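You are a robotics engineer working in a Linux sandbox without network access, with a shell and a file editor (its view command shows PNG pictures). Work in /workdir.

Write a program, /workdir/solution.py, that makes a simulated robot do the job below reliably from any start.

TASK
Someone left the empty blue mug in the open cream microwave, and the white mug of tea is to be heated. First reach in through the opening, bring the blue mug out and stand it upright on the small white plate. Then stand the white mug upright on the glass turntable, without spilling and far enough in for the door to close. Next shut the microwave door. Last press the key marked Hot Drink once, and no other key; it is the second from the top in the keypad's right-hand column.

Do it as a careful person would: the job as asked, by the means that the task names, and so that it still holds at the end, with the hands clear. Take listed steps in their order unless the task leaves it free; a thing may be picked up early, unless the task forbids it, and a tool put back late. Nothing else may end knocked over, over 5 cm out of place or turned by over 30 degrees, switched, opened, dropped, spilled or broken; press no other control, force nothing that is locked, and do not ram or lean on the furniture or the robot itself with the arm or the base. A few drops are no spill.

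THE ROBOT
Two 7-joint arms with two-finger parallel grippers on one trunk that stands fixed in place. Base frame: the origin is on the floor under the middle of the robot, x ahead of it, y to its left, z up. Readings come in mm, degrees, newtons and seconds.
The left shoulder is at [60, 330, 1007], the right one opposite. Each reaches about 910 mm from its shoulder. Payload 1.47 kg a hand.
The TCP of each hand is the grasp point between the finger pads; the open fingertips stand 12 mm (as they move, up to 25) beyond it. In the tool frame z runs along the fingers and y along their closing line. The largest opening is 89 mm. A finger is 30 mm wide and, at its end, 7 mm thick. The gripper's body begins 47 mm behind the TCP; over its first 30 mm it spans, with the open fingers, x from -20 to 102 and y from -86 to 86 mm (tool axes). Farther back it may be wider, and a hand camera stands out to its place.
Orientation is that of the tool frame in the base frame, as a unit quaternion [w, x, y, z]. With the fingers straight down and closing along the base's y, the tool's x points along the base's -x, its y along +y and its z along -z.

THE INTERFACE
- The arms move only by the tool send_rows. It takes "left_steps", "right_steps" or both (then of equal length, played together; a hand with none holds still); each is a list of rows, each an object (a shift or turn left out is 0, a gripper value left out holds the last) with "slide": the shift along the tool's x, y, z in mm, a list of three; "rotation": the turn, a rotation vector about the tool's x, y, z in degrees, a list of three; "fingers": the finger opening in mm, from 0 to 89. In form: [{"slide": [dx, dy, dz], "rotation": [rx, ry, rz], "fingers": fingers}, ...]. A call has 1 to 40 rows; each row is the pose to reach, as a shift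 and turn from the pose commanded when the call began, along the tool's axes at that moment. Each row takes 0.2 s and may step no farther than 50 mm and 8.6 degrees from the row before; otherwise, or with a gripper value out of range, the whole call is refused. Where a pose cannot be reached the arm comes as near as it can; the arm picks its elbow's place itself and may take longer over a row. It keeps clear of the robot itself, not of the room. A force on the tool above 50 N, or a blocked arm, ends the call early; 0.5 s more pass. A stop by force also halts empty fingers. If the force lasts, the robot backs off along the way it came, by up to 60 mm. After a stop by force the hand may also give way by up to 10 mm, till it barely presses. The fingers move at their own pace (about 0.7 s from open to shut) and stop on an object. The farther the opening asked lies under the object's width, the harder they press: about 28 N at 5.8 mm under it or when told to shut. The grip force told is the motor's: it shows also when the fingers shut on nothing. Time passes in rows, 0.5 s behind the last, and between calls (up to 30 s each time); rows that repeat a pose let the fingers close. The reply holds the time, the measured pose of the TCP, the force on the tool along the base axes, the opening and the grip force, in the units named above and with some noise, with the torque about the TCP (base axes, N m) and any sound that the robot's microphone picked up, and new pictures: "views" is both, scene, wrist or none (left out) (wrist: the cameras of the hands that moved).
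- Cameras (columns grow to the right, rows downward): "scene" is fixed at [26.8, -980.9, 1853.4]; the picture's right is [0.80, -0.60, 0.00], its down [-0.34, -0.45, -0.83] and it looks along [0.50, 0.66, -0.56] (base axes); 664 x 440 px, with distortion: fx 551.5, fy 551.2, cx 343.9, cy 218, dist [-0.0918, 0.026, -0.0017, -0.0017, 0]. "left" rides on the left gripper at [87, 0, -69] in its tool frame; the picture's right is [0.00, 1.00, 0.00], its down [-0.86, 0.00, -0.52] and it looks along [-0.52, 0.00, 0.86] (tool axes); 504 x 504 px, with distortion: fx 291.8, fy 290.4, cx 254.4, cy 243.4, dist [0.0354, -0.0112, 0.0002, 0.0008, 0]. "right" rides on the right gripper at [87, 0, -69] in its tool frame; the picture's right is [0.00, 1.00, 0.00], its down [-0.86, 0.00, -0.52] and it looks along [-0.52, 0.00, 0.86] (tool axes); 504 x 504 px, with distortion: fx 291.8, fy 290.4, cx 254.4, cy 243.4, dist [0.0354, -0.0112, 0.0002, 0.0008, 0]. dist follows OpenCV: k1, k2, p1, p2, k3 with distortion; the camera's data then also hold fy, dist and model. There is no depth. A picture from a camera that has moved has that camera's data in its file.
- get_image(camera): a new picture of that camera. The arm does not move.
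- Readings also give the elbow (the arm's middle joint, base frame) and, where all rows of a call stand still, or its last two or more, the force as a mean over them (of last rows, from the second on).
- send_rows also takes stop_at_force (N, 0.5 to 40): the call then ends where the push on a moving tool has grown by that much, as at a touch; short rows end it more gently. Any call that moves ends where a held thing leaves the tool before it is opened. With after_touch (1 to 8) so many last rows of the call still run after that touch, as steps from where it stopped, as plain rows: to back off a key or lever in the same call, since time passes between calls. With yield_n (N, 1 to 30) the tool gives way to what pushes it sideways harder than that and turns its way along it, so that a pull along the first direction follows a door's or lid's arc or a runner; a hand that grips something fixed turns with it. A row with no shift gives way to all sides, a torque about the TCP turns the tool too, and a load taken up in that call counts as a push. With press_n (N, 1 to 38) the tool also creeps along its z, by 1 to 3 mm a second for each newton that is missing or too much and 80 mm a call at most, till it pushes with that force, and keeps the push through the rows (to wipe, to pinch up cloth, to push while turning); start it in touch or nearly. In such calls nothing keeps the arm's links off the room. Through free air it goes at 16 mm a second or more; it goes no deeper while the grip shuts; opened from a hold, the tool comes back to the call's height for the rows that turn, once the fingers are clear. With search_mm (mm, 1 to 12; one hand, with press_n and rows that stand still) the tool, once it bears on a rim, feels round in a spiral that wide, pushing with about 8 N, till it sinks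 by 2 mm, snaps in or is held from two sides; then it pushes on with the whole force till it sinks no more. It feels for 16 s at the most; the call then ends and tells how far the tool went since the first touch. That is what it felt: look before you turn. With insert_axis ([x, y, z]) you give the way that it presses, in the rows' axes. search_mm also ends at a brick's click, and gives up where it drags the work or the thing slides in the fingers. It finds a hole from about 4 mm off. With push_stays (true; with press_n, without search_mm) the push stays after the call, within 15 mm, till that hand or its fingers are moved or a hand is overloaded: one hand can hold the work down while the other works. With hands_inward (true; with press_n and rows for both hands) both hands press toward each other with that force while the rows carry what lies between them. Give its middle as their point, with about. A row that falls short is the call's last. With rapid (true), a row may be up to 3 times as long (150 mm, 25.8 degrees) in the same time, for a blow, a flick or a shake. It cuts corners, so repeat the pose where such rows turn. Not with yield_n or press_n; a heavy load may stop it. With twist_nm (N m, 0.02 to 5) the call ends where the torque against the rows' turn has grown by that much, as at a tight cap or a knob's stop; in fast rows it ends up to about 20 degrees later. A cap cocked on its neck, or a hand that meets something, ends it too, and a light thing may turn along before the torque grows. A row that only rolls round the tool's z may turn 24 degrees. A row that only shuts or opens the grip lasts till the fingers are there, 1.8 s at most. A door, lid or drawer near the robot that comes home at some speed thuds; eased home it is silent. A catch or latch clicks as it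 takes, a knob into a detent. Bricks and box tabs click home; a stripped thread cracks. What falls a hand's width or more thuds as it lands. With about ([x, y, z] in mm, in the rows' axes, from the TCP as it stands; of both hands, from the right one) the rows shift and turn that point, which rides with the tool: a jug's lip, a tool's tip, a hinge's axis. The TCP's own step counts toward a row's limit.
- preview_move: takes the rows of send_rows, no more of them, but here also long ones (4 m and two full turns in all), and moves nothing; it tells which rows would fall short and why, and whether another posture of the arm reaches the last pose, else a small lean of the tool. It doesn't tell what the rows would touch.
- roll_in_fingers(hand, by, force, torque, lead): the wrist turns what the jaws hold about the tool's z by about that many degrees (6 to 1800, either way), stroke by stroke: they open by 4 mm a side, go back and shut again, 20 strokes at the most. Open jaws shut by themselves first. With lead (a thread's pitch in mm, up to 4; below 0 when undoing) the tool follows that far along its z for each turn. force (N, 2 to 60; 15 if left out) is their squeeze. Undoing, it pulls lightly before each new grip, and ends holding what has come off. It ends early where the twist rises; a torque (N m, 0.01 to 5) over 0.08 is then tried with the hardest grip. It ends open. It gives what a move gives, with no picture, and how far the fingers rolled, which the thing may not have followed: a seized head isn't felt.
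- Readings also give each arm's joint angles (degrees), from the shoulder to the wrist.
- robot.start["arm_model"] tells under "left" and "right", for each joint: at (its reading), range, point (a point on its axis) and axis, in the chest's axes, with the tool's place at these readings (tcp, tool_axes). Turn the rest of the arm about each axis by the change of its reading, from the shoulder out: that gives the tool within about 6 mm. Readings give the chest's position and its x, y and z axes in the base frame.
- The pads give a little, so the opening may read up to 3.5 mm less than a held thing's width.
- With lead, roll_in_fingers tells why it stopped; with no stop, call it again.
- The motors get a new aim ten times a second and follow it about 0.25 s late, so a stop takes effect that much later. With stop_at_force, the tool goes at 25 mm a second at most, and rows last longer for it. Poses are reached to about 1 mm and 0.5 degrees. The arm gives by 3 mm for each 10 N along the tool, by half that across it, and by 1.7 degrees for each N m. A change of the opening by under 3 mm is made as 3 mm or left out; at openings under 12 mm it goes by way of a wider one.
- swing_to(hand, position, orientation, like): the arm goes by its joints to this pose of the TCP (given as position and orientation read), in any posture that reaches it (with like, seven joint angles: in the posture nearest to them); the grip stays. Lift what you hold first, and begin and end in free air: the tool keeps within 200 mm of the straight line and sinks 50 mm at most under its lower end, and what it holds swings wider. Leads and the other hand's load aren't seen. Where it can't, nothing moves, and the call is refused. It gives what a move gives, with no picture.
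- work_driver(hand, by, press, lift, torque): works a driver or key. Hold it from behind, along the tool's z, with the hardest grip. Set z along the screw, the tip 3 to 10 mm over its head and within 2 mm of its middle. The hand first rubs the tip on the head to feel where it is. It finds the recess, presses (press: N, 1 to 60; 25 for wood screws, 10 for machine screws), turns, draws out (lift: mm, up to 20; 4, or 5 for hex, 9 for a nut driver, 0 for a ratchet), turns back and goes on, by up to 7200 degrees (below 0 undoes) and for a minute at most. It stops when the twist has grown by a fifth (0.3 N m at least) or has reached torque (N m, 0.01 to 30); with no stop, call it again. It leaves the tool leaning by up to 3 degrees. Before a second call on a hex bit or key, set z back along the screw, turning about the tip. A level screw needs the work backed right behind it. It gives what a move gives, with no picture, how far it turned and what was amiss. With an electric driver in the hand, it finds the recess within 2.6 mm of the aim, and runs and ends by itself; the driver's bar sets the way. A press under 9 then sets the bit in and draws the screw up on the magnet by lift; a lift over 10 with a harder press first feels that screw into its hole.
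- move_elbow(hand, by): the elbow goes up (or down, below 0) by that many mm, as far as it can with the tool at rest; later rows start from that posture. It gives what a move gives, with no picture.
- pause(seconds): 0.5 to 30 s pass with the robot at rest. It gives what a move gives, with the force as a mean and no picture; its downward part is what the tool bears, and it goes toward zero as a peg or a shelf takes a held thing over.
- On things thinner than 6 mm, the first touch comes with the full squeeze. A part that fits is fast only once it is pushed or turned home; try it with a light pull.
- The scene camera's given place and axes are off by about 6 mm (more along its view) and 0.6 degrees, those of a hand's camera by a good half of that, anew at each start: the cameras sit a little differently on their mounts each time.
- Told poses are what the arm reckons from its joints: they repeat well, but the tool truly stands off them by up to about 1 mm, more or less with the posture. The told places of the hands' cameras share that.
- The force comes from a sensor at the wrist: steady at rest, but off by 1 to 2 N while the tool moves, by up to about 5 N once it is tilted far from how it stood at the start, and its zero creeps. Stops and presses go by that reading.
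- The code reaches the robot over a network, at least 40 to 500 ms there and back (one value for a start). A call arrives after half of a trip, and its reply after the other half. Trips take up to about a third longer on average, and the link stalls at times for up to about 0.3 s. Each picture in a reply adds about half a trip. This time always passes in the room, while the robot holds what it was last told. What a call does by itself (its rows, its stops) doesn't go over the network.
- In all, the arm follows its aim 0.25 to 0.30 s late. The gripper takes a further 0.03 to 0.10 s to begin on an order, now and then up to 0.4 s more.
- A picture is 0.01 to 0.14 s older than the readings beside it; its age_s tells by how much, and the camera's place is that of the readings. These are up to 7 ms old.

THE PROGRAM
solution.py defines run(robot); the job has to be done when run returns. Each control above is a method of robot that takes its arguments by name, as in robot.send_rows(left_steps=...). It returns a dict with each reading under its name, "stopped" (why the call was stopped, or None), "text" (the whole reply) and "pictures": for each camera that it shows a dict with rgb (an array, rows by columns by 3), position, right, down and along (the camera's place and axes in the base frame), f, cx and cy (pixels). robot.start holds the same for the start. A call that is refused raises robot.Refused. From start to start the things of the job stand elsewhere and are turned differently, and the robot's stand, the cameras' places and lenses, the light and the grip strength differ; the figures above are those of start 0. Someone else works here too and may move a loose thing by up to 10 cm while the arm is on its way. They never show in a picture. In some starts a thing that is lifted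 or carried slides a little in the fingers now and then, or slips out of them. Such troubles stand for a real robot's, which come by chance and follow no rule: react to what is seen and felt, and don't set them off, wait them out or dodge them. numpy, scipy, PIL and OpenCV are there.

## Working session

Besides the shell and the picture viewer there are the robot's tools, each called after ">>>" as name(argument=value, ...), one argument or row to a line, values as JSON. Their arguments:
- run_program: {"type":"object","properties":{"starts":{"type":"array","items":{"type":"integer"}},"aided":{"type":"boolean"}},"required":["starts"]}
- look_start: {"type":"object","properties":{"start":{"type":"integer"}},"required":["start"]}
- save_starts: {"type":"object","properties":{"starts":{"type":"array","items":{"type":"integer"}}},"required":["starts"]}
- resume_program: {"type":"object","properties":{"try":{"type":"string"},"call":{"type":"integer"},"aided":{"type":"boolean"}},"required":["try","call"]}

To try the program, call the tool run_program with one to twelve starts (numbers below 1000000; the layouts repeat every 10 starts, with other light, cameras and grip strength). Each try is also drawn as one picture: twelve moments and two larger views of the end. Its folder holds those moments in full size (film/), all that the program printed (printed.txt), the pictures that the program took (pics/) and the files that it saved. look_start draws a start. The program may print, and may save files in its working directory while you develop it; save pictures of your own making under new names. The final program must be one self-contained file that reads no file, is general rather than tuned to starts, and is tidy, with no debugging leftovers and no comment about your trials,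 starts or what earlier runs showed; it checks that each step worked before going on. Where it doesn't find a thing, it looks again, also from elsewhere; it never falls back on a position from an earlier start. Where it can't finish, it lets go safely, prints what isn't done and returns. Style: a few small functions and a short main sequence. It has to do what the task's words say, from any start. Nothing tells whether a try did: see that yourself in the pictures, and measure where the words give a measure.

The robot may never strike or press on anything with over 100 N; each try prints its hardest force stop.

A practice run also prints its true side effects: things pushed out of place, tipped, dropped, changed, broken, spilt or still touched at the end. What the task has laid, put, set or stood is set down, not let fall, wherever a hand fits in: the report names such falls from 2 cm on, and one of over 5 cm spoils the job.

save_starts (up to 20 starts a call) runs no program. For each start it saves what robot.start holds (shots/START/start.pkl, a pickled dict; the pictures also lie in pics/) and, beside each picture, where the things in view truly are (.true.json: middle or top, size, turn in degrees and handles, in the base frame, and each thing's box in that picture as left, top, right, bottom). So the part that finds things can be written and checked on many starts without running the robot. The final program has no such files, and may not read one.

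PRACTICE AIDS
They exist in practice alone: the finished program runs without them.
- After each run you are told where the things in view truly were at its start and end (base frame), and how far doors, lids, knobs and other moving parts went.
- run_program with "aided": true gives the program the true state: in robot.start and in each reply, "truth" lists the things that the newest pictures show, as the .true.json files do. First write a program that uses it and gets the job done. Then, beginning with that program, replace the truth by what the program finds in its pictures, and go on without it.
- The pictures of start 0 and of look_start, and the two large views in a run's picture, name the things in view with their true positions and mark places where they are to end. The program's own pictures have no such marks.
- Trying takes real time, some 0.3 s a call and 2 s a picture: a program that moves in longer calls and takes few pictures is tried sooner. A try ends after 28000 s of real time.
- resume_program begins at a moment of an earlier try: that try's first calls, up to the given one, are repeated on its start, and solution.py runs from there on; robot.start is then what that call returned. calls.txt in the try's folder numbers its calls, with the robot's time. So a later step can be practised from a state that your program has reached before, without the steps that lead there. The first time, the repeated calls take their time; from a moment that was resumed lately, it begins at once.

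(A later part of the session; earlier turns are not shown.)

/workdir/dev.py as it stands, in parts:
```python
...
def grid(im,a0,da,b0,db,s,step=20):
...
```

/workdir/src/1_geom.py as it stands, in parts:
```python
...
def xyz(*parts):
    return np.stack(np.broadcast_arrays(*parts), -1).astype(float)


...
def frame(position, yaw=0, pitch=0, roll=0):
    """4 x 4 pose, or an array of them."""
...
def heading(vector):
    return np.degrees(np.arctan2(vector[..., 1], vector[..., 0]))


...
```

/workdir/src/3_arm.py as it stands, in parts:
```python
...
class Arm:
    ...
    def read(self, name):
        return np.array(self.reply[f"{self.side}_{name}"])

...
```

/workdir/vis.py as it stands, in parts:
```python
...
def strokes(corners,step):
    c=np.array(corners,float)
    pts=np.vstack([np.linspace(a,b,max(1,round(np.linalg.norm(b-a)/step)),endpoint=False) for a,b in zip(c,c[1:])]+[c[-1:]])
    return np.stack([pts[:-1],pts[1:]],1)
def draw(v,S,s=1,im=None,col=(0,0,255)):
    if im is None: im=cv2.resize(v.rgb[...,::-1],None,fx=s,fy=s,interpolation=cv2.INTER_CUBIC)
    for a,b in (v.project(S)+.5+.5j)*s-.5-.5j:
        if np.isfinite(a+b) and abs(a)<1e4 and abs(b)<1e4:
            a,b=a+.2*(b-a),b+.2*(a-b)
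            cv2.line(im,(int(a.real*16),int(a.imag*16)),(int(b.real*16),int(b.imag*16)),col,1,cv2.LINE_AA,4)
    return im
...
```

>>> run_program(
  starts=[0,1,3,5,8,12,16,19],
  aided=true,
)

```text
start 0: the program ran to its end; ended at 56 s after 37 calls; force stops 0; side effects: none; picture: runs/005_start0/film.png
truly, at the start (base frame, mm): mug middle [813.0, 244.0, 996.0], turned -160.0 degrees; side plate middle [796.0, -323.0, 880.0], turned -83.0 degrees; mug middle [552.0, -201.0, 917.0], turned -118.0 degrees; microwave door middle [537.0, 447.0, 1039.0], turned to 90.0 degrees (shut 0.0, open 100.0); hot drink key middle [714.0, -17.0, 1068.0], slid to -0.0 (shut 0.0, open 1.0); power level key middle [715.0, 20.0, 1096.0], slid to -0.0 (shut 0.0, open 1.0); one key middle [715.0, 34.0, 1076.0], slid to -0.0 (shut 0.0, open 1.0); two key middle [715.0, 20.0, 1076.0], slid to -0.0 (shut 0.0, open 1.0); four key middle [715.0, 34.0, 1056.0], slid to -0.0 (shut 0.0, open 1.0); three key middle [714.0, 6.0, 1076.0], slid to -0.0 (shut 0.0, open 1.0); reheat key middle [714.0, -17.0, 1094.0], slid to -0.0 (shut 0.0, open 1.0); five key middle [715.0, 20.0, 1056.0], slid to -0.0 (shut 0.0, open 1.0); seven key middle [715.0, 34.0, 1035.0], slid to -0.0 (shut 0.0, open 1.0); six key middle [714.0, 6.0, 1056.0], slid to -0.0 (shut 0.0, open 1.0); eight key middle [715.0, 20.0, 1035.0], slid to -0.0 (shut 0.0, open 1.0); timer key middle [715.0, 34.0, 1014.0], slid to -0.0 (shut 0.0, open 1.0)
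truly, at the end (base frame, mm): mug middle [813.0, 244.0, 996.0], turned -160.0 degrees; side plate middle [796.0, -323.0, 880.0], turned -83.0 degrees; mug middle [552.0, -201.0, 917.0], turned -118.0 degrees; microwave door middle [537.0, 447.0, 1039.0], turned to 90.0 degrees (shut 0.0, open 100.0); hot drink key middle [714.0, -17.0, 1068.0], slid to -0.0 (shut 0.0, open 1.0); baked potato key middle [714.0, -17.0, 1023.0], slid to -0.0 (shut 0.0, open 1.0); soup key middle [714.0, -17.0, 1045.0], slid to -0.0 (shut 0.0, open 1.0); ready meal key middle [714.0, -17.0, 1000.0], slid to -0.0 (shut 0.0, open 1.0); oats key middle [714.0, -17.0, 977.0], slid to -0.0 (shut 0.0, open 1.0); reheat key middle [714.0, -17.0, 1094.0], slid to -0.0 (shut 0.0, open 1.0); steam veg key middle [714.0, -17.0, 954.0], slid to -0.0 (shut 0.0, open 1.0); melt key middle [714.0, -17.0, 931.0], slid to -0.0 (shut 0.0, open 1.0); nine key middle [714.0, 6.0, 1035.0], slid to -0.0 (shut 0.0, open 1.0); clock key middle [714.0, 6.0, 1014.0], slid to -0.0 (shut 0.0, open 1.0); six key middle [714.0, 6.0, 1056.0], slid to -0.0 (shut 0.0, open 1.0); three key middle [714.0, 6.0, 1076.0], slid to -0.0 (shut 0.0, open 1.0)
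truly, parts that move: microwave door turns from 0 (shut) to 100 (open) degrees: 90 at the start, 90 to 90 on the way, 90 at the end; hot drink key slides from 0 (shut) to 1 (open) mm: -0 at the start, -0 to -0 on the way, -0 at the end; power level key slides from 0 (shut) to 1 (open) mm: -0 at the start, -0 to -0 on the way, -0 at the end; one key slides from 0 (shut) to 1 (open) mm: -0 at the start, -0 to -0 on the way, -0 at the end; two key slides from 0 (shut) to 1 (open) mm: -0 at the start, -0 to -0 on the way, -0 at the end; four key slides from 0 (shut) to 1 (open) mm: -0 at the start, -0 to -0 on the way, -0 at the end; three key slides from 0 (shut) to 1 (open) mm: -0 at the start, -0 to -0 on the way, -0 at the end; reheat key slides from 0 (shut) to 1 (open) mm: -0 at the start, -0 to -0 on the way, -0 at the end

start 1: the program ran to its end; ended at 58 s after 42 calls; force stops 0; side effects: none; picture: runs/005_start1/film.png
truly, at the start (base frame, mm): mug middle [763.0, 294.0, 996.0], turned -160.0 degrees; side plate middle [763.0, -216.0, 880.0], turned 73.0 degrees; mug middle [523.0, -188.0, 917.0], turned 126.0 degrees; microwave door middle [487.0, 497.0, 1039.0], turned to 90.0 degrees (shut 0.0, open 100.0); hot drink key middle [664.0, 33.0, 1068.0], slid to -0.0 (shut 0.0, open 1.0); reheat key middle [664.0, 33.0, 1094.0], slid to -0.0 (shut 0.0, open 1.0); power level key middle [665.0, 70.0, 1096.0], slid to -0.0 (shut 0.0, open 1.0); three key middle [664.0, 56.0, 1076.0], slid to -0.0 (shut 0.0, open 1.0); two key middle [665.0, 70.0, 1076.0], slid to -0.0 (shut 0.0, open 1.0); soup key middle [664.0, 33.0, 1045.0], slid to -0.0 (shut 0.0, open 1.0); six key middle [664.0, 56.0, 1056.0], slid to -0.0 (shut 0.0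, open 1.0); one key middle [665.0, 84.0, 1076.0], slid to -0.0 (shut 0.0, open 1.0); five key middle [665.0, 70.0, 1056.0], slid to -0.0 (shut 0.0, open 1.0); baked potato key middle [664.0, 33.0, 1023.0], slid to -0.0 (shut 0.0, open 1.0); four key middle [665.0, 84.0, 1056.0], slid to -0.0 (shut 0.0, open 1.0); nine key middle [664.0, 56.0, 1035.0], slid to -0.0 (shut 0.0, open 1.0)
truly, at the end (base frame, mm): mug middle [763.0, 294.0, 996.0], turned -160.0 degrees; side plate middle [763.0, -216.0, 880.0], turned 73.0 degrees; mug middle [523.0, -188.0, 917.0], turned 126.0 degrees; microwave door middle [487.0, 497.0, 1039.0], turned to 90.0 degrees (shut 0.0, open 100.0); hot drink key middle [664.0, 33.0, 1068.0], slid to -0.0 (shut 0.0, open 1.0); baked potato key middle [664.0, 33.0, 1023.0], slid to -0.0 (shut 0.0, open 1.0); soup key middle [664.0, 33.0, 1045.0], slid to -0.0 (shut 0.0, open 1.0); ready meal key middle [664.0, 33.0, 1000.0], slid to -0.0 (shut 0.0, open 1.0); oats key middle [664.0, 33.0, 977.0], slid to -0.0 (shut 0.0, open 1.0); reheat key middle [664.0, 33.0, 1094.0], slid to -0.0 (shut 0.0, open 1.0); steam veg key middle [664.0, 33.0, 954.0], slid to -0.0 (shut 0.0, open 1.0); melt key middle [664.0, 33.0, 931.0], slid to -0.0 (shut 0.0, open 1.0); nine key middle [664.0, 56.0, 1035.0], slid to -0.0 (shut 0.0, open 1.0); clock key middle [664.0, 56.0, 1014.0], slid to -0.0 (shut 0.0, open 1.0); six key middle [664.0, 56.0, 1056.0], slid to -0.0 (shut 0.0, open 1.0); three key middle [664.0, 56.0, 1076.0], slid to -0.0 (shut 0.0, open 1.0)
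truly, parts that move: microwave door turns from 0 (shut) to 100 (open) degrees: 90 at the start, 90 to 90 on the way, 90 at the end; hot drink key slides from 0 (shut) to 1 (open) mm: -0 at the start, -0 to -0 on the way, -0 at the end; reheat key slides from 0 (shut) to 1 (open) mm: -0 at the start, -0 to -0 on the way, -0 at the end; power level key slides from 0 (shut) to 1 (open) mm: -0 at the start, -0 to -0 on the way, -0 at the end; three key slides from 0 (shut) to 1 (open) mm: -0 at the start, -0 to -0 on the way, -0 at the end; two key slides from 0 (shut) to 1 (open) mm: -0 at the start, -0 to -0 on the way, -0 at the end; soup key slides from 0 (shut) to 1 (open) mm: -0 at the start, -0 to -0 on the way, -0 at the end; six key slides from 0 (shut) to 1 (open) mm: -0 at the start, -0 to -0 on the way, -0 at the end

start 3: the program ran to its end; ended at 54 s after 40 calls; force stops 0; side effects: none; picture: runs/005_start3/film.png
truly, at the start (base frame, mm): mug middle [863.0, 294.0, 996.0], turned -160.0 degrees; side plate middle [830.0, -226.0, 880.0], turned -180.0 degrees; mug middle [610.0, -171.0, 917.0], turned 142.0 degrees; microwave door middle [587.0, 497.0, 1039.0], turned to 90.0 degrees (shut 0.0, open 100.0); hot drink key middle [764.0, 33.0, 1068.0], slid to -0.0 (shut 0.0, open 1.0)
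truly, at the end (base frame, mm): mug middle [863.0, 294.0, 996.0], turned -160.0 degrees; side plate middle [830.0, -226.0, 880.0], turned -180.0 degrees; mug middle [610.0, -171.0, 917.0], turned 142.0 degrees; microwave door middle [587.0, 497.0, 1039.0], turned to 90.0 degrees (shut 0.0, open 100.0); hot drink key middle [764.0, 33.0, 1068.0], slid to -0.0 (shut 0.0, open 1.0); baked potato key middle [764.0, 33.0, 1023.0], slid to -0.0 (shut 0.0, open 1.0); soup key middle [764.0, 33.0, 1045.0], slid to -0.0 (shut 0.0, open 1.0); ready meal key middle [764.0, 33.0, 1000.0], slid to -0.0 (shut 0.0, open 1.0); oats key middle [764.0, 33.0, 977.0], slid to -0.0 (shut 0.0, open 1.0); reheat key middle [764.0, 33.0, 1094.0], slid to -0.0 (shut 0.0, open 1.0); steam veg key middle [764.0, 33.0, 954.0], slid to -0.0 (shut 0.0, open 1.0); melt key middle [764.0, 33.0, 931.0], slid to -0.0 (shut 0.0, open 1.0); nine key middle [764.0, 56.0, 1035.0], slid to -0.0 (shut 0.0, open 1.0); clock key middle [764.0, 56.0, 1014.0], slid to -0.0 (shut 0.0, open 1.0); six key middle [764.0, 56.0, 1056.0], slid to -0.0 (shut 0.0, open 1.0); three key middle [764.0, 56.0, 1076.0], slid to -0.0 (shut 0.0, open 1.0)
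truly, parts that move: microwave door turns from 0 (shut) to 100 (open) degrees: 90 at the start, 90 to 90 on the way, 90 at the end; hot drink key slides from 0 (shut) to 1 (open) mm: -0 at the start, -0 to -0 on the way, -0 at the end; power level key slides from 0 (shut) to 1 (open) mm: -0 at the start, -0 to -0 on the way, -0 at the end; four key slides from 0 (shut) to 1 (open) mm: -0 at the start, -0 to -0 on the way, -0 at the end; five key slides from 0 (shut) to 1 (open) mm: -0 at the start, -0 to -0 on the way, -0 at the end; reheat key slides from 0 (shut) to 1 (open) mm: -0 at the start, -0 to -0 on the way, -0 at the end; seven key slides from 0 (shut) to 1 (open) mm: -0 at the start, -0 to -0 on the way, -0 at the end; six key slides from 0 (shut) to 1 (open) mm: -0 at the start, -0 to -0 on the way, -0 at the end

start 5: the program ran to its end; ended at 46 s after 40 calls; force stops 0; side effects: none; picture: runs/005_start5/film.png
truly, at the start (base frame, mm): mug middle [863.0, 194.0, 996.0], turned -160.0 degrees; side plate middle [961.0, -299.0, 880.0], turned 107.0 degrees; mug middle [746.0, -202.0, 917.0], turned 77.0 degrees; microwave turntable top [942.0, 207.0, 948.0], turned -90.0 degrees; microwave door middle [587.0, 397.0, 1039.0], turned to 90.0 degrees (shut 0.0, open 100.0); hot drink key middle [764.0, -67.0, 1068.0], slid to -0.0 (shut 0.0, open 1.0)
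truly, at the end (base frame, mm): mug middle [863.0, 194.0, 996.0], turned -160.0 degrees; side plate middle [961.0, -299.0, 880.0], turned 107.0 degrees; mug middle [746.0, -202.0, 917.0], turned 77.0 degrees; microwave turntable top [942.0, 207.0, 948.0], turned -90.0 degrees; microwave door middle [587.0, 397.0, 1039.0], turned to 90.0 degrees (shut 0.0, open 100.0); hot drink key middle [764.0, -67.0, 1068.0], slid to -0.0 (shut 0.0, open 1.0); baked potato key middle [764.0, -67.0, 1023.0], slid to -0.0 (shut 0.0, open 1.0); soup key middle [764.0, -67.0, 1045.0], slid to -0.0 (shut 0.0, open 1.0); ready meal key middle [764.0, -67.0, 1000.0], slid to -0.0 (shut 0.0, open 1.0); oats key middle [764.0, -67.0, 977.0], slid to -0.0 (shut 0.0, open 1.0); reheat key middle [764.0, -67.0, 1094.0], slid to -0.0 (shut 0.0, open 1.0); steam veg key middle [764.0, -67.0, 954.0], slid to -0.0 (shut 0.0, open 1.0); melt key middle [764.0, -67.0, 931.0], slid to -0.0 (shut 0.0, open 1.0); nine key middle [764.0, -44.0, 1035.0], slid to -0.0 (shut 0.0, open 1.0); clock key middle [764.0, -44.0, 1014.0], slid to -0.0 (shut 0.0, open 1.0); six key middle [764.0, -44.0, 1056.0], slid to -0.0 (shut 0.0, open 1.0)
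truly, parts that move: microwave door turns from 0 (shut) to 100 (open) degrees: 90 at the start, 90 to 90 on the way, 90 at the end; hot drink key slides from 0 (shut) to 1 (open) mm: -0 at the start, -0 to -0 on the way, -0 at the end; one key slides from 0 (shut) to 1 (open) mm: -0 at the start, -0 to -0 on the way, -0 at the end; power level key slides from 0 (shut) to 1 (open) mm: -0 at the start, -0 to -0 on the way, -0 at the end; four key slides from 0 (shut) to 1 (open) mm: -0 at the start, -0 to -0 on the way, -0 at the end; two key slides from 0 (shut) to 1 (open) mm: -0 at the start, -0 to -0 on the way, -0 at the end; five key slides from 0 (shut) to 1 (open) mm: -0 at the start, -0 to -0 on the way, -0 at the end; seven key slides from 0 (shut) to 1 (open) mm: -0 at the start, -0 to -0 on the way, -0 at the end

start 8: the program ran to its end; ended at 44 s after 28 calls; force stops 0; side effects: none; picture: runs/005_start8/film.png
truly, at the start (base frame, mm): mug middle [473.0, 747.0, 996.0], turned -115.0 degrees; side plate middle [915.0, 371.0, 880.0], turned -114.0 degrees; mug middle [565.0, 324.0, 917.0], turned 113.0 degrees; microwave door middle [134.0, 696.0, 1039.0], turned to 90.0 degrees (shut 0.0, open 100.0); hot drink key middle [588.0, 493.0, 1068.0], slid to -0.0 (shut 0.0, open 1.0)
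truly, at the end (base frame, mm): mug middle [473.0, 747.0, 996.0], turned -115.0 degrees; side plate middle [915.0, 371.0, 880.0], turned -114.0 degrees; mug middle [565.0, 324.0, 917.0], turned 113.0 degrees; microwave door middle [134.0, 696.0, 1039.0], turned to 90.0 degrees (shut 0.0, open 100.0); steam veg key middle [588.0, 493.0, 954.0], slid to -0.0 (shut 0.0, open 1.0); melt key middle [588.0, 493.0, 931.0], slid to -0.0 (shut 0.0, open 1.0); stop key middle [562.0, 519.0, 930.0], slid to -0.0 (shut 0.0, open 1.0); microwave middle [552.0, 773.0, 1024.0], turned -46.0 degrees
truly, parts that move: microwave door turns from 0 (shut) to 100 (open) degrees: 90 at the start, 90 to 90 on the way, 90 at the end; hot drink key slides from 0 (shut) to 1 (open) mm: -0 at the start, -0 to -0 on the way, -0 at the end; power level key slides from 0 (shut) to 1 (open) mm: -0 at the start, -0 to -0 on the way, -0 at the end; one key slides from 0 (shut) to 1 (open) mm: -0 at the start, -0 to -0 on the way, -0 at the end; two key slides from 0 (shut) to 1 (open) mm: -0 at the start, -0 to -0 on the way, -0 at the end; three key slides from 0 (shut) to 1 (open) mm: -0 at the start, -0 to -0 on the way, -0 at the end; four key slides from 0 (shut) to 1 (open) mm: -0 at the start, -0 to -0 on the way, -0 at the end; reheat key slides from 0 (shut) to 1 (open) mm: -0 at the start, -0 to -0 on the way, -0 at the end

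start 12: the program ran to its end; ended at 55 s after 42 calls; force stops 0; side effects: none; picture: runs/005_start12/film.png
truly, at the start (base frame, mm): mug middle [763.0, 294.0, 996.0], turned -160.0 degrees; side plate middle [801.0, -256.0, 880.0], turned 73.0 degrees; mug middle [552.0, -119.0, 917.0], turned 81.0 degrees; microwave door middle [487.0, 497.0, 1039.0], turned to 90.0 degrees (shut 0.0, open 100.0); hot drink key middle [664.0, 33.0, 1068.0], slid to -0.0 (shut 0.0, open 1.0); reheat key middle [664.0, 33.0, 1094.0], slid to -0.0 (shut 0.0, open 1.0); power level key middle [665.0, 70.0, 1096.0], slid to -0.0 (shut 0.0, open 1.0); three key middle [664.0, 56.0, 1076.0], slid to -0.0 (shut 0.0, open 1.0); soup key middle [664.0, 33.0, 1045.0], slid to -0.0 (shut 0.0, open 1.0); two key middle [665.0, 70.0, 1076.0], slid to -0.0 (shut 0.0, open 1.0); six key middle [664.0, 56.0, 1056.0], slid to -0.0 (shut 0.0, open 1.0); one key middle [665.0, 84.0, 1076.0], slid to -0.0 (shut 0.0, open 1.0); five key middle [665.0, 70.0, 1056.0], slid to -0.0 (shut 0.0, open 1.0); baked potato key middle [664.0, 33.0, 1023.0], slid to -0.0 (shut 0.0, open 1.0); nine key middle [664.0, 56.0, 1035.0], slid to -0.0 (shut 0.0, open 1.0); four key middle [665.0, 84.0, 1056.0], slid to -0.0 (shut 0.0, open 1.0)
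truly, at the end (base frame, mm): mug middle [763.0, 294.0, 996.0], turned -160.0 degrees; side plate middle [801.0, -256.0, 880.0], turned 73.0 degrees; mug middle [552.0, -119.0, 917.0], turned 81.0 degrees; microwave door middle [487.0, 497.0, 1039.0], turned to 90.0 degrees (shut 0.0, open 100.0); hot drink key middle [664.0, 33.0, 1068.0], slid to -0.0 (shut 0.0, open 1.0); baked potato key middle [664.0, 33.0, 1023.0], slid to -0.0 (shut 0.0, open 1.0); soup key middle [664.0, 33.0, 1045.0], slid to -0.0 (shut 0.0, open 1.0); ready meal key middle [664.0, 33.0, 1000.0], slid to -0.0 (shut 0.0, open 1.0); oats key middle [664.0, 33.0, 977.0], slid to -0.0 (shut 0.0, open 1.0); reheat key middle [664.0, 33.0, 1094.0], slid to -0.0 (shut 0.0, open 1.0); steam veg key middle [664.0, 33.0, 954.0], slid to -0.0 (shut 0.0, open 1.0); melt key middle [664.0, 33.0, 931.0], slid to -0.0 (shut 0.0, open 1.0); nine key middle [664.0, 56.0, 1035.0], slid to -0.0 (shut 0.0, open 1.0); clock key middle [664.0, 56.0, 1014.0], slid to -0.0 (shut 0.0, open 1.0); six key middle [664.0, 56.0, 1056.0], slid to -0.0 (shut 0.0, open 1.0); three key middle [664.0, 56.0, 1076.0], slid to -0.0 (shut 0.0, open 1.0)
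truly, parts that move: microwave door turns from 0 (shut) to 100 (open) degrees: 90 at the start, 90 to 90 on the way, 90 at the end; hot drink key slides from 0 (shut) to 1 (open) mm: -0 at the start, -0 to -0 on the way, -0 at the end; reheat key slides from 0 (shut) to 1 (open) mm: -0 at the start, -0 to -0 on the way, -0 at the end; power level key slides from 0 (shut) to 1 (open) mm: -0 at the start, -0 to -0 on the way, -0 at the end; three key slides from 0 (shut) to 1 (open) mm: -0 at the start, -0 to -0 on the way, -0 at the end; soup key slides from 0 (shut) to 1 (open) mm: -0 at the start, -0 to -0 on the way, -0 at the end; two key slides from 0 (shut) to 1 (open) mm: -0 at the start, -0 to -0 on the way, -0 at the end; six key slides from 0 (shut) to 1 (open) mm: -0 at the start, -0 to -0 on the way, -0 at the end

start 16: the program ran to its end; ended at 55 s after 45 calls; force stops 0; side effects: none; picture: runs/005_start16/film.png
truly, at the start (base frame, mm): mug middle [763.0, 194.0, 996.0], turned -160.0 degrees; side plate middle [943.0, -307.0, 880.0], turned 78.0 degrees; mug middle [580.0, -130.0, 917.0], turned -127.0 degrees; microwave door middle [487.0, 397.0, 1039.0], turned to 90.0 degrees (shut 0.0, open 100.0); hot drink key middle [664.0, -67.0, 1068.0], slid to -0.0 (shut 0.0, open 1.0); reheat key middle [664.0, -67.0, 1094.0], slid to -0.0 (shut 0.0, open 1.0); power level key middle [665.0, -30.0, 1096.0], slid to -0.0 (shut 0.0, open 1.0); three key middle [664.0, -44.0, 1076.0], slid to -0.0 (shut 0.0, open 1.0); two key middle [665.0, -30.0, 1076.0], slid to -0.0 (shut 0.0, open 1.0); one key middle [665.0, -16.0, 1076.0], slid to -0.0 (shut 0.0, open 1.0); six key middle [664.0, -44.0, 1056.0], slid to -0.0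 (shut 0.0, open 1.0); five key middle [665.0, -30.0, 1056.0], slid to -0.0 (shut 0.0, open 1.0); soup key middle [664.0, -67.0, 1045.0], slid to -0.0 (shut 0.0, open 1.0); four key middle [665.0, -16.0, 1056.0], slid to -0.0 (shut 0.0, open 1.0); nine key middle [664.0, -44.0, 1035.0], slid to -0.0 (shut 0.0, open 1.0); eight key middle [665.0, -30.0, 1035.0], slid to -0.0 (shut 0.0, open 1.0)
truly, at the end (base frame, mm): mug middle [763.0, 194.0, 996.0], turned -160.0 degrees; side plate middle [943.0, -307.0, 880.0], turned 78.0 degrees; mug middle [580.0, -130.0, 917.0], turned -127.0 degrees; microwave door middle [487.0, 397.0, 1039.0], turned to 90.0 degrees (shut 0.0, open 100.0); hot drink key middle [664.0, -67.0, 1068.0], slid to -0.0 (shut 0.0, open 1.0); baked potato key middle [664.0, -67.0, 1023.0], slid to -0.0 (shut 0.0, open 1.0); soup key middle [664.0, -67.0, 1045.0], slid to -0.0 (shut 0.0, open 1.0); ready meal key middle [664.0, -67.0, 1000.0], slid to -0.0 (shut 0.0, open 1.0); oats key middle [664.0, -67.0, 977.0], slid to -0.0 (shut 0.0, open 1.0); reheat key middle [664.0, -67.0, 1094.0], slid to -0.0 (shut 0.0, open 1.0); steam veg key middle [664.0, -67.0, 954.0], slid to -0.0 (shut 0.0, open 1.0); melt key middle [664.0, -67.0, 931.0], slid to -0.0 (shut 0.0, open 1.0); nine key middle [664.0, -44.0, 1035.0], slid to -0.0 (shut 0.0, open 1.0); clock key middle [664.0, -44.0, 1014.0], slid to -0.0 (shut 0.0, open 1.0); six key middle [664.0, -44.0, 1056.0], slid to -0.0 (shut 0.0, open 1.0); three key middle [664.0, -44.0, 1076.0], slid to -0.0 (shut 0.0, open 1.0)
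truly, parts that move: microwave door turns from 0 (shut) to 100 (open) degrees: 90 at the start, 90 to 90 on the way, 90 at the end; hot drink key slides from 0 (shut) to 1 (open) mm: -0 at the start, -0 to -0 on the way, -0 at the end; reheat key slides from 0 (shut) to 1 (open) mm: -0 at the start, -0 to -0 on the way, -0 at the end; power level key slides from 0 (shut) to 1 (open) mm: -0 at the start, -0 to -0 on the way, -0 at the end; three key slides from 0 (shut) to 1 (open) mm: -0 at the start, -0 to -0 on the way, -0 at the end; two key slides from 0 (shut) to 1 (open) mm: -0 at the start, -0 to -0 on the way, -0 at the end; one key slides from 0 (shut) to 1 (open) mm: -0 at the start, -0 to -0 on the way, -0 at the end; six key slides from 0 (shut) to 1 (open) mm: -0 at the start, -0 to -0 on the way, -0 at the end

start 19: the program ran to its end; ended at 57 s after 47 calls; force stops 0; side effects: none; picture: runs/005_start19/film.png
truly, at the start (base frame, mm): mug middle [763.0, 294.0, 996.0], turned -160.0 degrees; side plate middle [935.0, -266.0, 880.0], turned -176.0 degrees; mug middle [574.0, -90.0, 917.0], turned -97.0 degrees; microwave door middle [487.0, 497.0, 1039.0], turned to 90.0 degrees (shut 0.0, open 100.0); hot drink key middle [664.0, 33.0, 1068.0], slid to -0.0 (shut 0.0, open 1.0); reheat key middle [664.0, 33.0, 1094.0], slid to -0.0 (shut 0.0, open 1.0); power level key middle [665.0, 70.0, 1096.0], slid to -0.0 (shut 0.0, open 1.0); three key middle [664.0, 56.0, 1076.0], slid to -0.0 (shut 0.0, open 1.0); two key middle [665.0, 70.0, 1076.0], slid to -0.0 (shut 0.0, open 1.0); soup key middle [664.0, 33.0, 1045.0], slid to -0.0 (shut 0.0, open 1.0); six key middle [664.0, 56.0, 1056.0], slid to -0.0 (shut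 0.0, open 1.0); one key middle [665.0, 84.0, 1076.0], slid to -0.0 (shut 0.0, open 1.0); five key middle [665.0, 70.0, 1056.0], slid to -0.0 (shut 0.0, open 1.0); nine key middle [664.0, 56.0, 1035.0], slid to -0.0 (shut 0.0, open 1.0); four key middle [665.0, 84.0, 1056.0], slid to -0.0 (shut 0.0, open 1.0); baked potato key middle [664.0, 33.0, 1023.0], slid to -0.0 (shut 0.0, open 1.0)
truly, at the end (base frame, mm): mug middle [817.0, 321.0, 996.0], turned -162.0 degrees; side plate middle [935.0, -266.0, 880.0], turned -176.0 degrees; mug middle [574.0, -90.0, 917.0], turned -97.0 degrees; microwave turntable top [842.0, 307.0, 948.0], turned -90.0 degrees; microwave door middle [487.0, 497.0, 1039.0], turned to 90.0 degrees (shut 0.0, open 100.0); hot drink key middle [664.0, 33.0, 1068.0], slid to -0.0 (shut 0.0, open 1.0); baked potato key middle [664.0, 33.0, 1023.0], slid to -0.0 (shut 0.0, open 1.0); soup key middle [664.0, 33.0, 1045.0], slid to -0.0 (shut 0.0, open 1.0); ready meal key middle [664.0, 33.0, 1000.0], slid to -0.0 (shut 0.0, open 1.0); oats key middle [664.0, 33.0, 977.0], slid to -0.0 (shut 0.0, open 1.0); reheat key middle [664.0, 33.0, 1094.0], slid to -0.0 (shut 0.0, open 1.0); steam veg key middle [664.0, 33.0, 954.0], slid to -0.0 (shut 0.0, open 1.0); melt key middle [664.0, 33.0, 931.0], slid to -0.0 (shut 0.0, open 1.0); nine key middle [664.0, 56.0, 1035.0], slid to -0.0 (shut 0.0, open 1.0); clock key middle [664.0, 56.0, 1014.0], slid to -0.0 (shut 0.0, open 1.0); six key middle [664.0, 56.0, 1056.0], slid to -0.0 (shut 0.0, open 1.0)
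truly, parts that move: microwave door turns from 0 (shut) to 100 (open) degrees: 90 at the start, 90 to 90 on the way, 90 at the end; hot drink key slides from 0 (shut) to 1 (open) mm: -0 at the start, -0 to -0 on the way, -0 at the end; reheat key slides from 0 (shut) to 1 (open) mm: -0 at the start, -0 to -0 on the way, -0 at the end; power level key slides from 0 (shut) to 1 (open) mm: -0 at the start, -0 to -0 on the way, -0 at the end; three key slides from 0 (shut) to 1 (open) mm: -0 at the start, -0 to -0 on the way, -0 at the end; two key slides from 0 (shut) to 1 (open) mm: -0 at the start, -0 to -0 on the way, -0 at the end; soup key slides from 0 (shut) to 1 (open) mm: -0 at the start, -0 to -0 on the way, -0 at the end; six key slides from 0 (shut) to 1 (open) mm: -0 at the start, -0 to -0 on the way, -0 at the end
```

```bash
cd /workdir; sed -n 1,32p runs/005_start19/trace.txt | cut -c1-125; grep -h "inf inf\|REFUSED" runs/005_*/trace.txt | head
cat > src/2_see.py <<'E'

# ---------------------------------------------------------------- seeing

class View:
    """An undistorted picture and its edges, placed in the working frame."""

    def __init__(self, picture, base, shift=0):
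        self.axes = np.array([picture[k] for k in ("right", "down", "along")]) @ base[:3, :3].T
        self.eye = base[:3] @ np.r_[picture["position"], 1] + shift
        self.lens = np.array([[picture["f"], 0, picture["cx"]],
                              [0, picture.get("fy", picture["f"]), picture["cy"]], [0, 0, 1]])
        self.rgb = cv2.undistort(np.float32(picture["rgb"]), self.lens,
                                 np.array(picture.get("dist", np.zeros(5)), float))
        smooth = cv2.GaussianBlur(self.rgb, (0, 0), 1)
        slope = cv2.Sobel(smooth, -1, 1, 0) + 1j * cv2.Sobel(smooth, -1, 0, 1)
        slope = 8 * np.take_along_axis(slope, abs(slope).argmax(2)[..., None], 2)[..., 0]
        ridge = cv2.Canny(np.int16(slope.real), np.int16(slope.imag), 80, 160, L2gradient=True)
        way = np.exp(2j * np.angle(slope)) * (ridge > 0)
        self.edges = np.float32(np.dstack([way.real, way.imag]))

    def project(self, points):
        """Pixels as complex numbers, column + row * j."""
        seen = (points - self.eye) @ (self.lens @ self.axes).T
        return (seen[..., 0] + 1j * seen[..., 1]) / np.maximum(seen[..., 2], 1e-3)

    def support(self, strokes, blur):
        """For each stroke: near 1 if an edge runs along it, near 0 if not."""
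        ends = self.project(strokes)
        way = np.exp(2j * np.angle(ends[..., 1] - ends[..., 0]))
        edges = sample(cv2.GaussianBlur(self.edges, (0, 0), blur), ends.mean(-1))
        return np.clip(-2.5 * blur * (edges[..., 0] * way.real + edges[..., 1] * way.imag), -1, 1)


def sample(image, pixels):
    return cv2.remap(image, np.float32(pixels.real), np.float32(pixels.imag), cv2.INTER_LINEAR)


def fit(outline, views, guess, spread, tries=2000):
    """The parameters near the guess whose outline best meets the edges, and their score."""
    def score(trials, blur):
        return np.mean([v.support(outline(trials, v.eye), blur).mean(1) for v in views], 0)

    random, spread = np.random.default_rng(0), np.array(spread, float)
    trials = guess + spread * random.uniform(-1, 1, (tries, len(spread)))
    scatter = 1.5 * spread / tries ** (1 / np.count_nonzero(spread))
    for blur in (4, 4, 3, 3, 2, 2, 1.5, 1.5, 1.2, 1.2, 1.2, 1.2):
        parts = np.array_split(trials, len(trials) // 2000 + 1)
        scores = np.concatenate([score(part, blur) for part in parts])
        best = trials[np.argsort(-scores)[:int(10 * blur)]]
        trials = np.vstack([best, random.normal(np.repeat(best, 20, 0), scatter)])
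        scatter *= 0.75
    return best[0], scores.max()


def chain(points):
    """Strokes from each point to the next."""
    return np.stack([points[..., :-1, :], points[..., 1:, :]], -2)


def lines(*specs):
    """Strokes along straight lines, each given as start, end and number of strokes."""
    return np.vstack([chain(np.linspace(start, end, count + 1)) for start, end, count in specs])


def arc(radius, height, angles):
    return xyz(radius * np.cos(angles), radius * np.sin(angles), height)


def ring(radius, height, count):
    return chain(arc(radius, height, np.linspace(0, 2 * np.pi, count + 1)))


def panel(x, left, right, low, high, across, up):
    """Strokes round a rectangle on the microwave's front."""
    a, b, c, d = (x, left, low), (x, right, low), (x, right, high), (x, left, high)
    return lines((a, b, across), (b, c, up), (c, d, across), (d, a, up))


FINGER = lines(((10, 44.4, 12), (-10, 44.4, 12), 10), ((-15, 44.4, 7), (-15, 44.4, -20), 14),
               ((15, 51.4, 8), (15, 51.4, -2), 5), ((14, 45.4, 11), (14, 50.4, 11), 3))
FINGERS = np.vstack([FINGER, FINGER * (1, -1, 1)])

E
cat > data.py <<'E'
import pickle,glob,sys
exec(open('src/1_geom.py').read()); exec(open('src/2_see.py').read())
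import dev
from vis import draw
def toolpose(p):
    h=p['cam'];T=frame(p['read'][h+'_position']);T[:3,:3]=Rotation.from_quat(p['read'][h+'_orientation'],scalar_first=True).as_matrix();return T
YAW=-0.7
def load(d):
    D=pickle.load(open(d+'/log.pkl','rb')); n=int(d.split('start')[1]); o,y=dev.frame(n)
    D['base']=np.linalg.inv(frame(o,y+YAW)); D['n']=n; D['shift']={}
    for h in('left','right'):
        P=[p for p in D['log'] if p['cam']==h and p['read'][h+'_gripper_width']>88][:4]
        if not P: continue
        V=[View(p,np.linalg.inv(toolpose(p))) for p in P]
        D['shift'][h]=-fit(lambda t,e:FINGERS+t[:,None,None],V,np.zeros(3),[10]*3)[0]
    return D
def view(D,i,extra=0):
    p=D['log'][i]; return View(p,D['base'],(D['base']@toolpose(p))[:3,:3]@(D['shift'][p['cam']]+extra))
def true(D,i):
    T={}
    for t in D['log'][i]['truth'] or []:
        if t['name'] in('mug','side plate'):
            a=np.radians(t['yaw']); k=19*(t['name']=='mug')
            f=(D['base']@np.r_[np.array(t['centre'][:2])-k*np.array([np.cos(a),np.sin(a)]),t['foot_top_z'][0],1])[:3]
            T['plate' if not k else 'blue' if f[2]>900 else 'white']=np.r_[f,t['yaw']+heading(D['base'][:,0])]
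    return T
def vortho(v,o,u,w,W,H,s):
    a,b=np.meshgrid((np.arange(int(W*s))+.5)/s,(np.arange(int(H*s))+.5)/s)
    return np.uint8(sample(v.rgb,v.project(np.array(o)+a[...,None]*np.array(u)+b[...,None]*np.array(w)))[...,::-1].clip(0,255)).copy()
def show(v,S,s=1,c=None,half=126):
    im=cv2.resize(np.uint8(v.rgb[...,::-1].clip(0,255)),None,fx=s,fy=s,interpolation=cv2.INTER_CUBIC)
    im=draw(v,S,s,im)
    if c is not None:
        p=v.project(np.array(c,float))*s; im=cv2.getRectSubPix(im,(2*half,2*half),(float(p.real),float(p.imag)))
    return im
def sheet(ims,n,name='viz/a.png'):
    ims=list(ims)+[np.zeros_like(ims[0])]*(-len(ims)%n)
    cv2.imwrite(name,np.vstack([np.hstack(ims[j:j+n]) for j in range(0,len(ims),n)]))
if __name__=='__main__':
    pickle.dump([load(d) for d in sorted(glob.glob('runs/005_*'))],open('set5.pkl','wb'))
E
python3 data.py; cat > m1.py <<'E'
from data import *
DS=pickle.load(open('set5.pkl','rb'))
print([(D['n'],len(D['log'])) for D in DS])
K=[view(D,i) for D in DS for i in ((6,7) if D['n']!=8 else (6,))]
F=[view(D,i) for D in DS for i in (0,1,2,3,4)]
def many(f): return lambda T,e:np.array([f(t) for t in T])
def lin(f,n):
    b=f(np.zeros(n)); A=np.array([f(e)-b for e in np.eye(n)]); return lambda T,e:b+np.tensordot(T,A,1)
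pn=lin(lambda t:panel(*t,8,5),5)
print('display',fit(pn,K+F,[-20,-412,-479.5,1118,1149.5],[4,3,3,3,3]))
print('latch up',fit(pn,K+F,[18,-380,-389,1094,1116],[6,4,4,4,4]))
print('latch lo',fit(pn,K+F,[18,-380,-389,962,984],[6,4,4,4,4]))
print('key',fit(pn,K,[-20.5,-457,-479,1061,1075],[0,3,3,3,3]))
key=panel(-15,-457,-479,1061,1075.3,8,5); disp=panel(-15,-412,-479.5,1118,1149.5,16,8)
ims=[dev.grid(vortho(view(DS[k],i),[20,40,1200],[0,-1,0],[0,0,-1],560,340,1.5),40,-1,1200,-1,1.5,40) for k,i in((0,2),(1,3),(7,2),(4,3))]
sheet(ims,2)
E
time python3 m1.py
```

```text
1 send_ r 1.2 [ 320  -28 1290] [  44    2    6   57    0  120 -130] F [ 0.2 -0.5  0. ] w 88.9 0.0 
2 swing r 3.3 [ 373 -181 1325] [ 22 -21   3  81   0 103 -65] F [-0.6 -0.6 -0.4] w 88.9 0.0 
3 swing r 5.4 [ 352 -330 1331] [  0 -45   0 105   0  85   0] F [-0.5 -0.4 -0.9] w 88.9 0.1 
4 PIC 0 right [([763.0, 294.0, 996.0], -160.0, 0), ([935.0, -266.0, 880.0], -176.0, 0), ([574.0, -90.0, 917.0], -97.0, 0)]
5 send_ l 6.4 [ 308  242 1290] [  48  -25  -16   83   -8  121 -150] F [-0.1  0.   0. ] w 88.9 0.0 
6 swing l 8.8 [ 336  284 1307] [ 24 -35  -8  94  -4 103 -75] F [ 0.2  0.1 -0.1] w 88.9 0.1 
7 swing l 11.1 [ 351  330 1331] [  0 -45   0 105   0  85   0] F [0.5 0.2 0.3] w 88.9 0.0 
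8 PIC 1 left [([763.0, 294.0, 996.0], -160.0, 0), ([935.0, -266.0, 880.0], -176.0, 0), ([574.0, -90.0, 917.0], -97.0, 0)]
go [0. 0.] [  7.1 -59.8   0.  151.4   0.2  28.4  -0.2]
9 swing l 12.6 [ 405  308 1276] [  3 -52   0 128   0  57   0] F [-0.1  0.3 -0.4] w 88.9 0.1 
10 swing l 14.0 [ 427  284 1211] [  7 -60   0 151   1  29   0] F [0.7 0.2 0. ] w 88.9 0.0 
11 PIC 2 left [([763.0, 294.0, 996.0], -160.0, 0), ([935.0, -266.0, 880.0], -176.0, 0), ([574.0, -90.0, 917.0], -97.0, 0)]
go [2.7 2.7] [  6.9 -28.5   0.  170.7  -1.6 -42.2   1. ]
12 swing l 15.6 [ 489  276 1156] [  7 -44   0 161   0  -6   0] F [ 0.6  0.1 -0.3] w 88.9 0.1 
13 swing l 17.1 [ 490  271 1098] [  8 -29   0 171   0 -42   0] F [ 0.7  0.2 -0.2] w 88.9 0.1 
14 PIC 3 left [([763.0, 294.0, 996.0], -160.0, 0), ([935.0, -266.0, 880.0], -176.0, 0), ([574.0, -90.0, 917.0], -97.0, 0)]
go [0.4 0.4] [  7.9  -4.9   0.  158.    9.9 -51.4  -4.6]
15 swing l 18.5 [ 566  301 1056] [  5  -5   3 158   9 -52  -4] F [ 0.3  0.1 -0.2] w 88.9 0.1 
16 PIC 4 left [([763.0, 294.0, 996.0], -160.0, 0), ([935.0, -266.0, 880.0], -176.0, 0), ([574.0, -90.0, 917.0], -97.0, 0)]
go [0.4 2.8] [ 27.7  25.6   0.  124.1  56.3 -61.  -25.2]
17 swing l 20.1 [ 628  289 1056] [ 16  10   2 141  33 -56 -15] F [ 0.5  0.4 -0.5] w 88.9 0.1 
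18 swing l 21.4 [ 655  255 1016] [ 28  26   0 124  57 -61 -25] F [ 0.4  0.2 -0.4] w 88.9 0.1 
19 PIC 5 left [([817.0, 321.0, 996.0], -162.0, 0), ([935.0, -266.0, 880.0], -176.0, 0), ([574.0, -90.0, 917.0], -97.0, 0)]
go [0.8 2. ] [ 52.2  17.1   0.  112.3  76.9 -51.5 -51.1]
20 swing l 22.8 [ 586   33 1096] [ 52  17   1 112  77 -52 -51] F [-0.3  0.7  0.1] w 88.9 0.1 
21 PIC 6 left [([817.0, 321.0, 996.0], -162.0, 0), ([935.0, -266.0, 880.0], -176.0, 0), ([574.0, -90.0, 917.0], -97.0, 0)]
22 swing l 24.6 [ 546  -95 1235] [ 48   2   5 110  60 -18 -40] F [ 0.6  0.4 -0.6] w 88.9 0.1 
23 swing l 26.1 [ 421 -131 1335] [ 50 -14   2 108  39  16 -26] F [ 0.  -0.1 -0.8] w 88.9 0.1 
24 swing l 27.6 [ 305  -59 1354] [ 51 -30   1 107  20  51 -13] F [ 0.5  0.6 -0.4] w 88.9 0.0 
25 swing l 29.2 [ 241  101 1331] [ 50 -45   1 105   1  85  -1] F [0.3 0.5 0. ] w 88.9 0.1 
26 swing l 30.5 [ 322  204 1331] [ 25 -45   0 105   1  85   0] F [-0.2  0.2  0.3] w 88.9 0.0 
27 swing l 32.0 [ 352  330 1332] [  0 -45   0 105   0  85   0] F [ 0.8  0.  -0.3] w 88.9 0.1 
go [inf inf] [ 16.5 -39.5   0.  177.8   0.7 -18.3  -0.6]
go [inf inf] [  14.8  -52.9    0.  -176.6   -0.2  -10.6    0.2]
go [inf inf] [ 22.7 -38.2   0.  177.1   3.2 -19.   -2.4]
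go [inf inf] [-91.9 -59.7   0.  178.  -81.9 -54.5  62.3]
go [inf inf] [-52.5 -32.5   0.  180.5 -10.2 -46.4   5.5]
go [inf inf] [  2.8 -42.9   0.  179.4   0.4 -16.5  -0.4]
[(0, 11), (1, 11), (12, 11), (16, 12), (19, 12), (3, 12), (5, 12), (8, 8)]
display (array([ -14.3, -412.2, -479.1, 1118. , 1149.1]), np.float64(0.2566034642447267))
latch up (array([  28.4, -381.6, -391.4, 1091.2, 1113.6]), np.float64(0.12885733949190703))
latch lo (array([  21.1, -385.4, -385.5,  961.4,  983.3]), np.float64(0.21450987751089406))
key (array([ -20.5, -457.1, -479.2, 1067. , 1081.5]), np.float64(0.6254393902946328))
real	0m14.198s
user	0m14.098s
sys	0m0.569s
```

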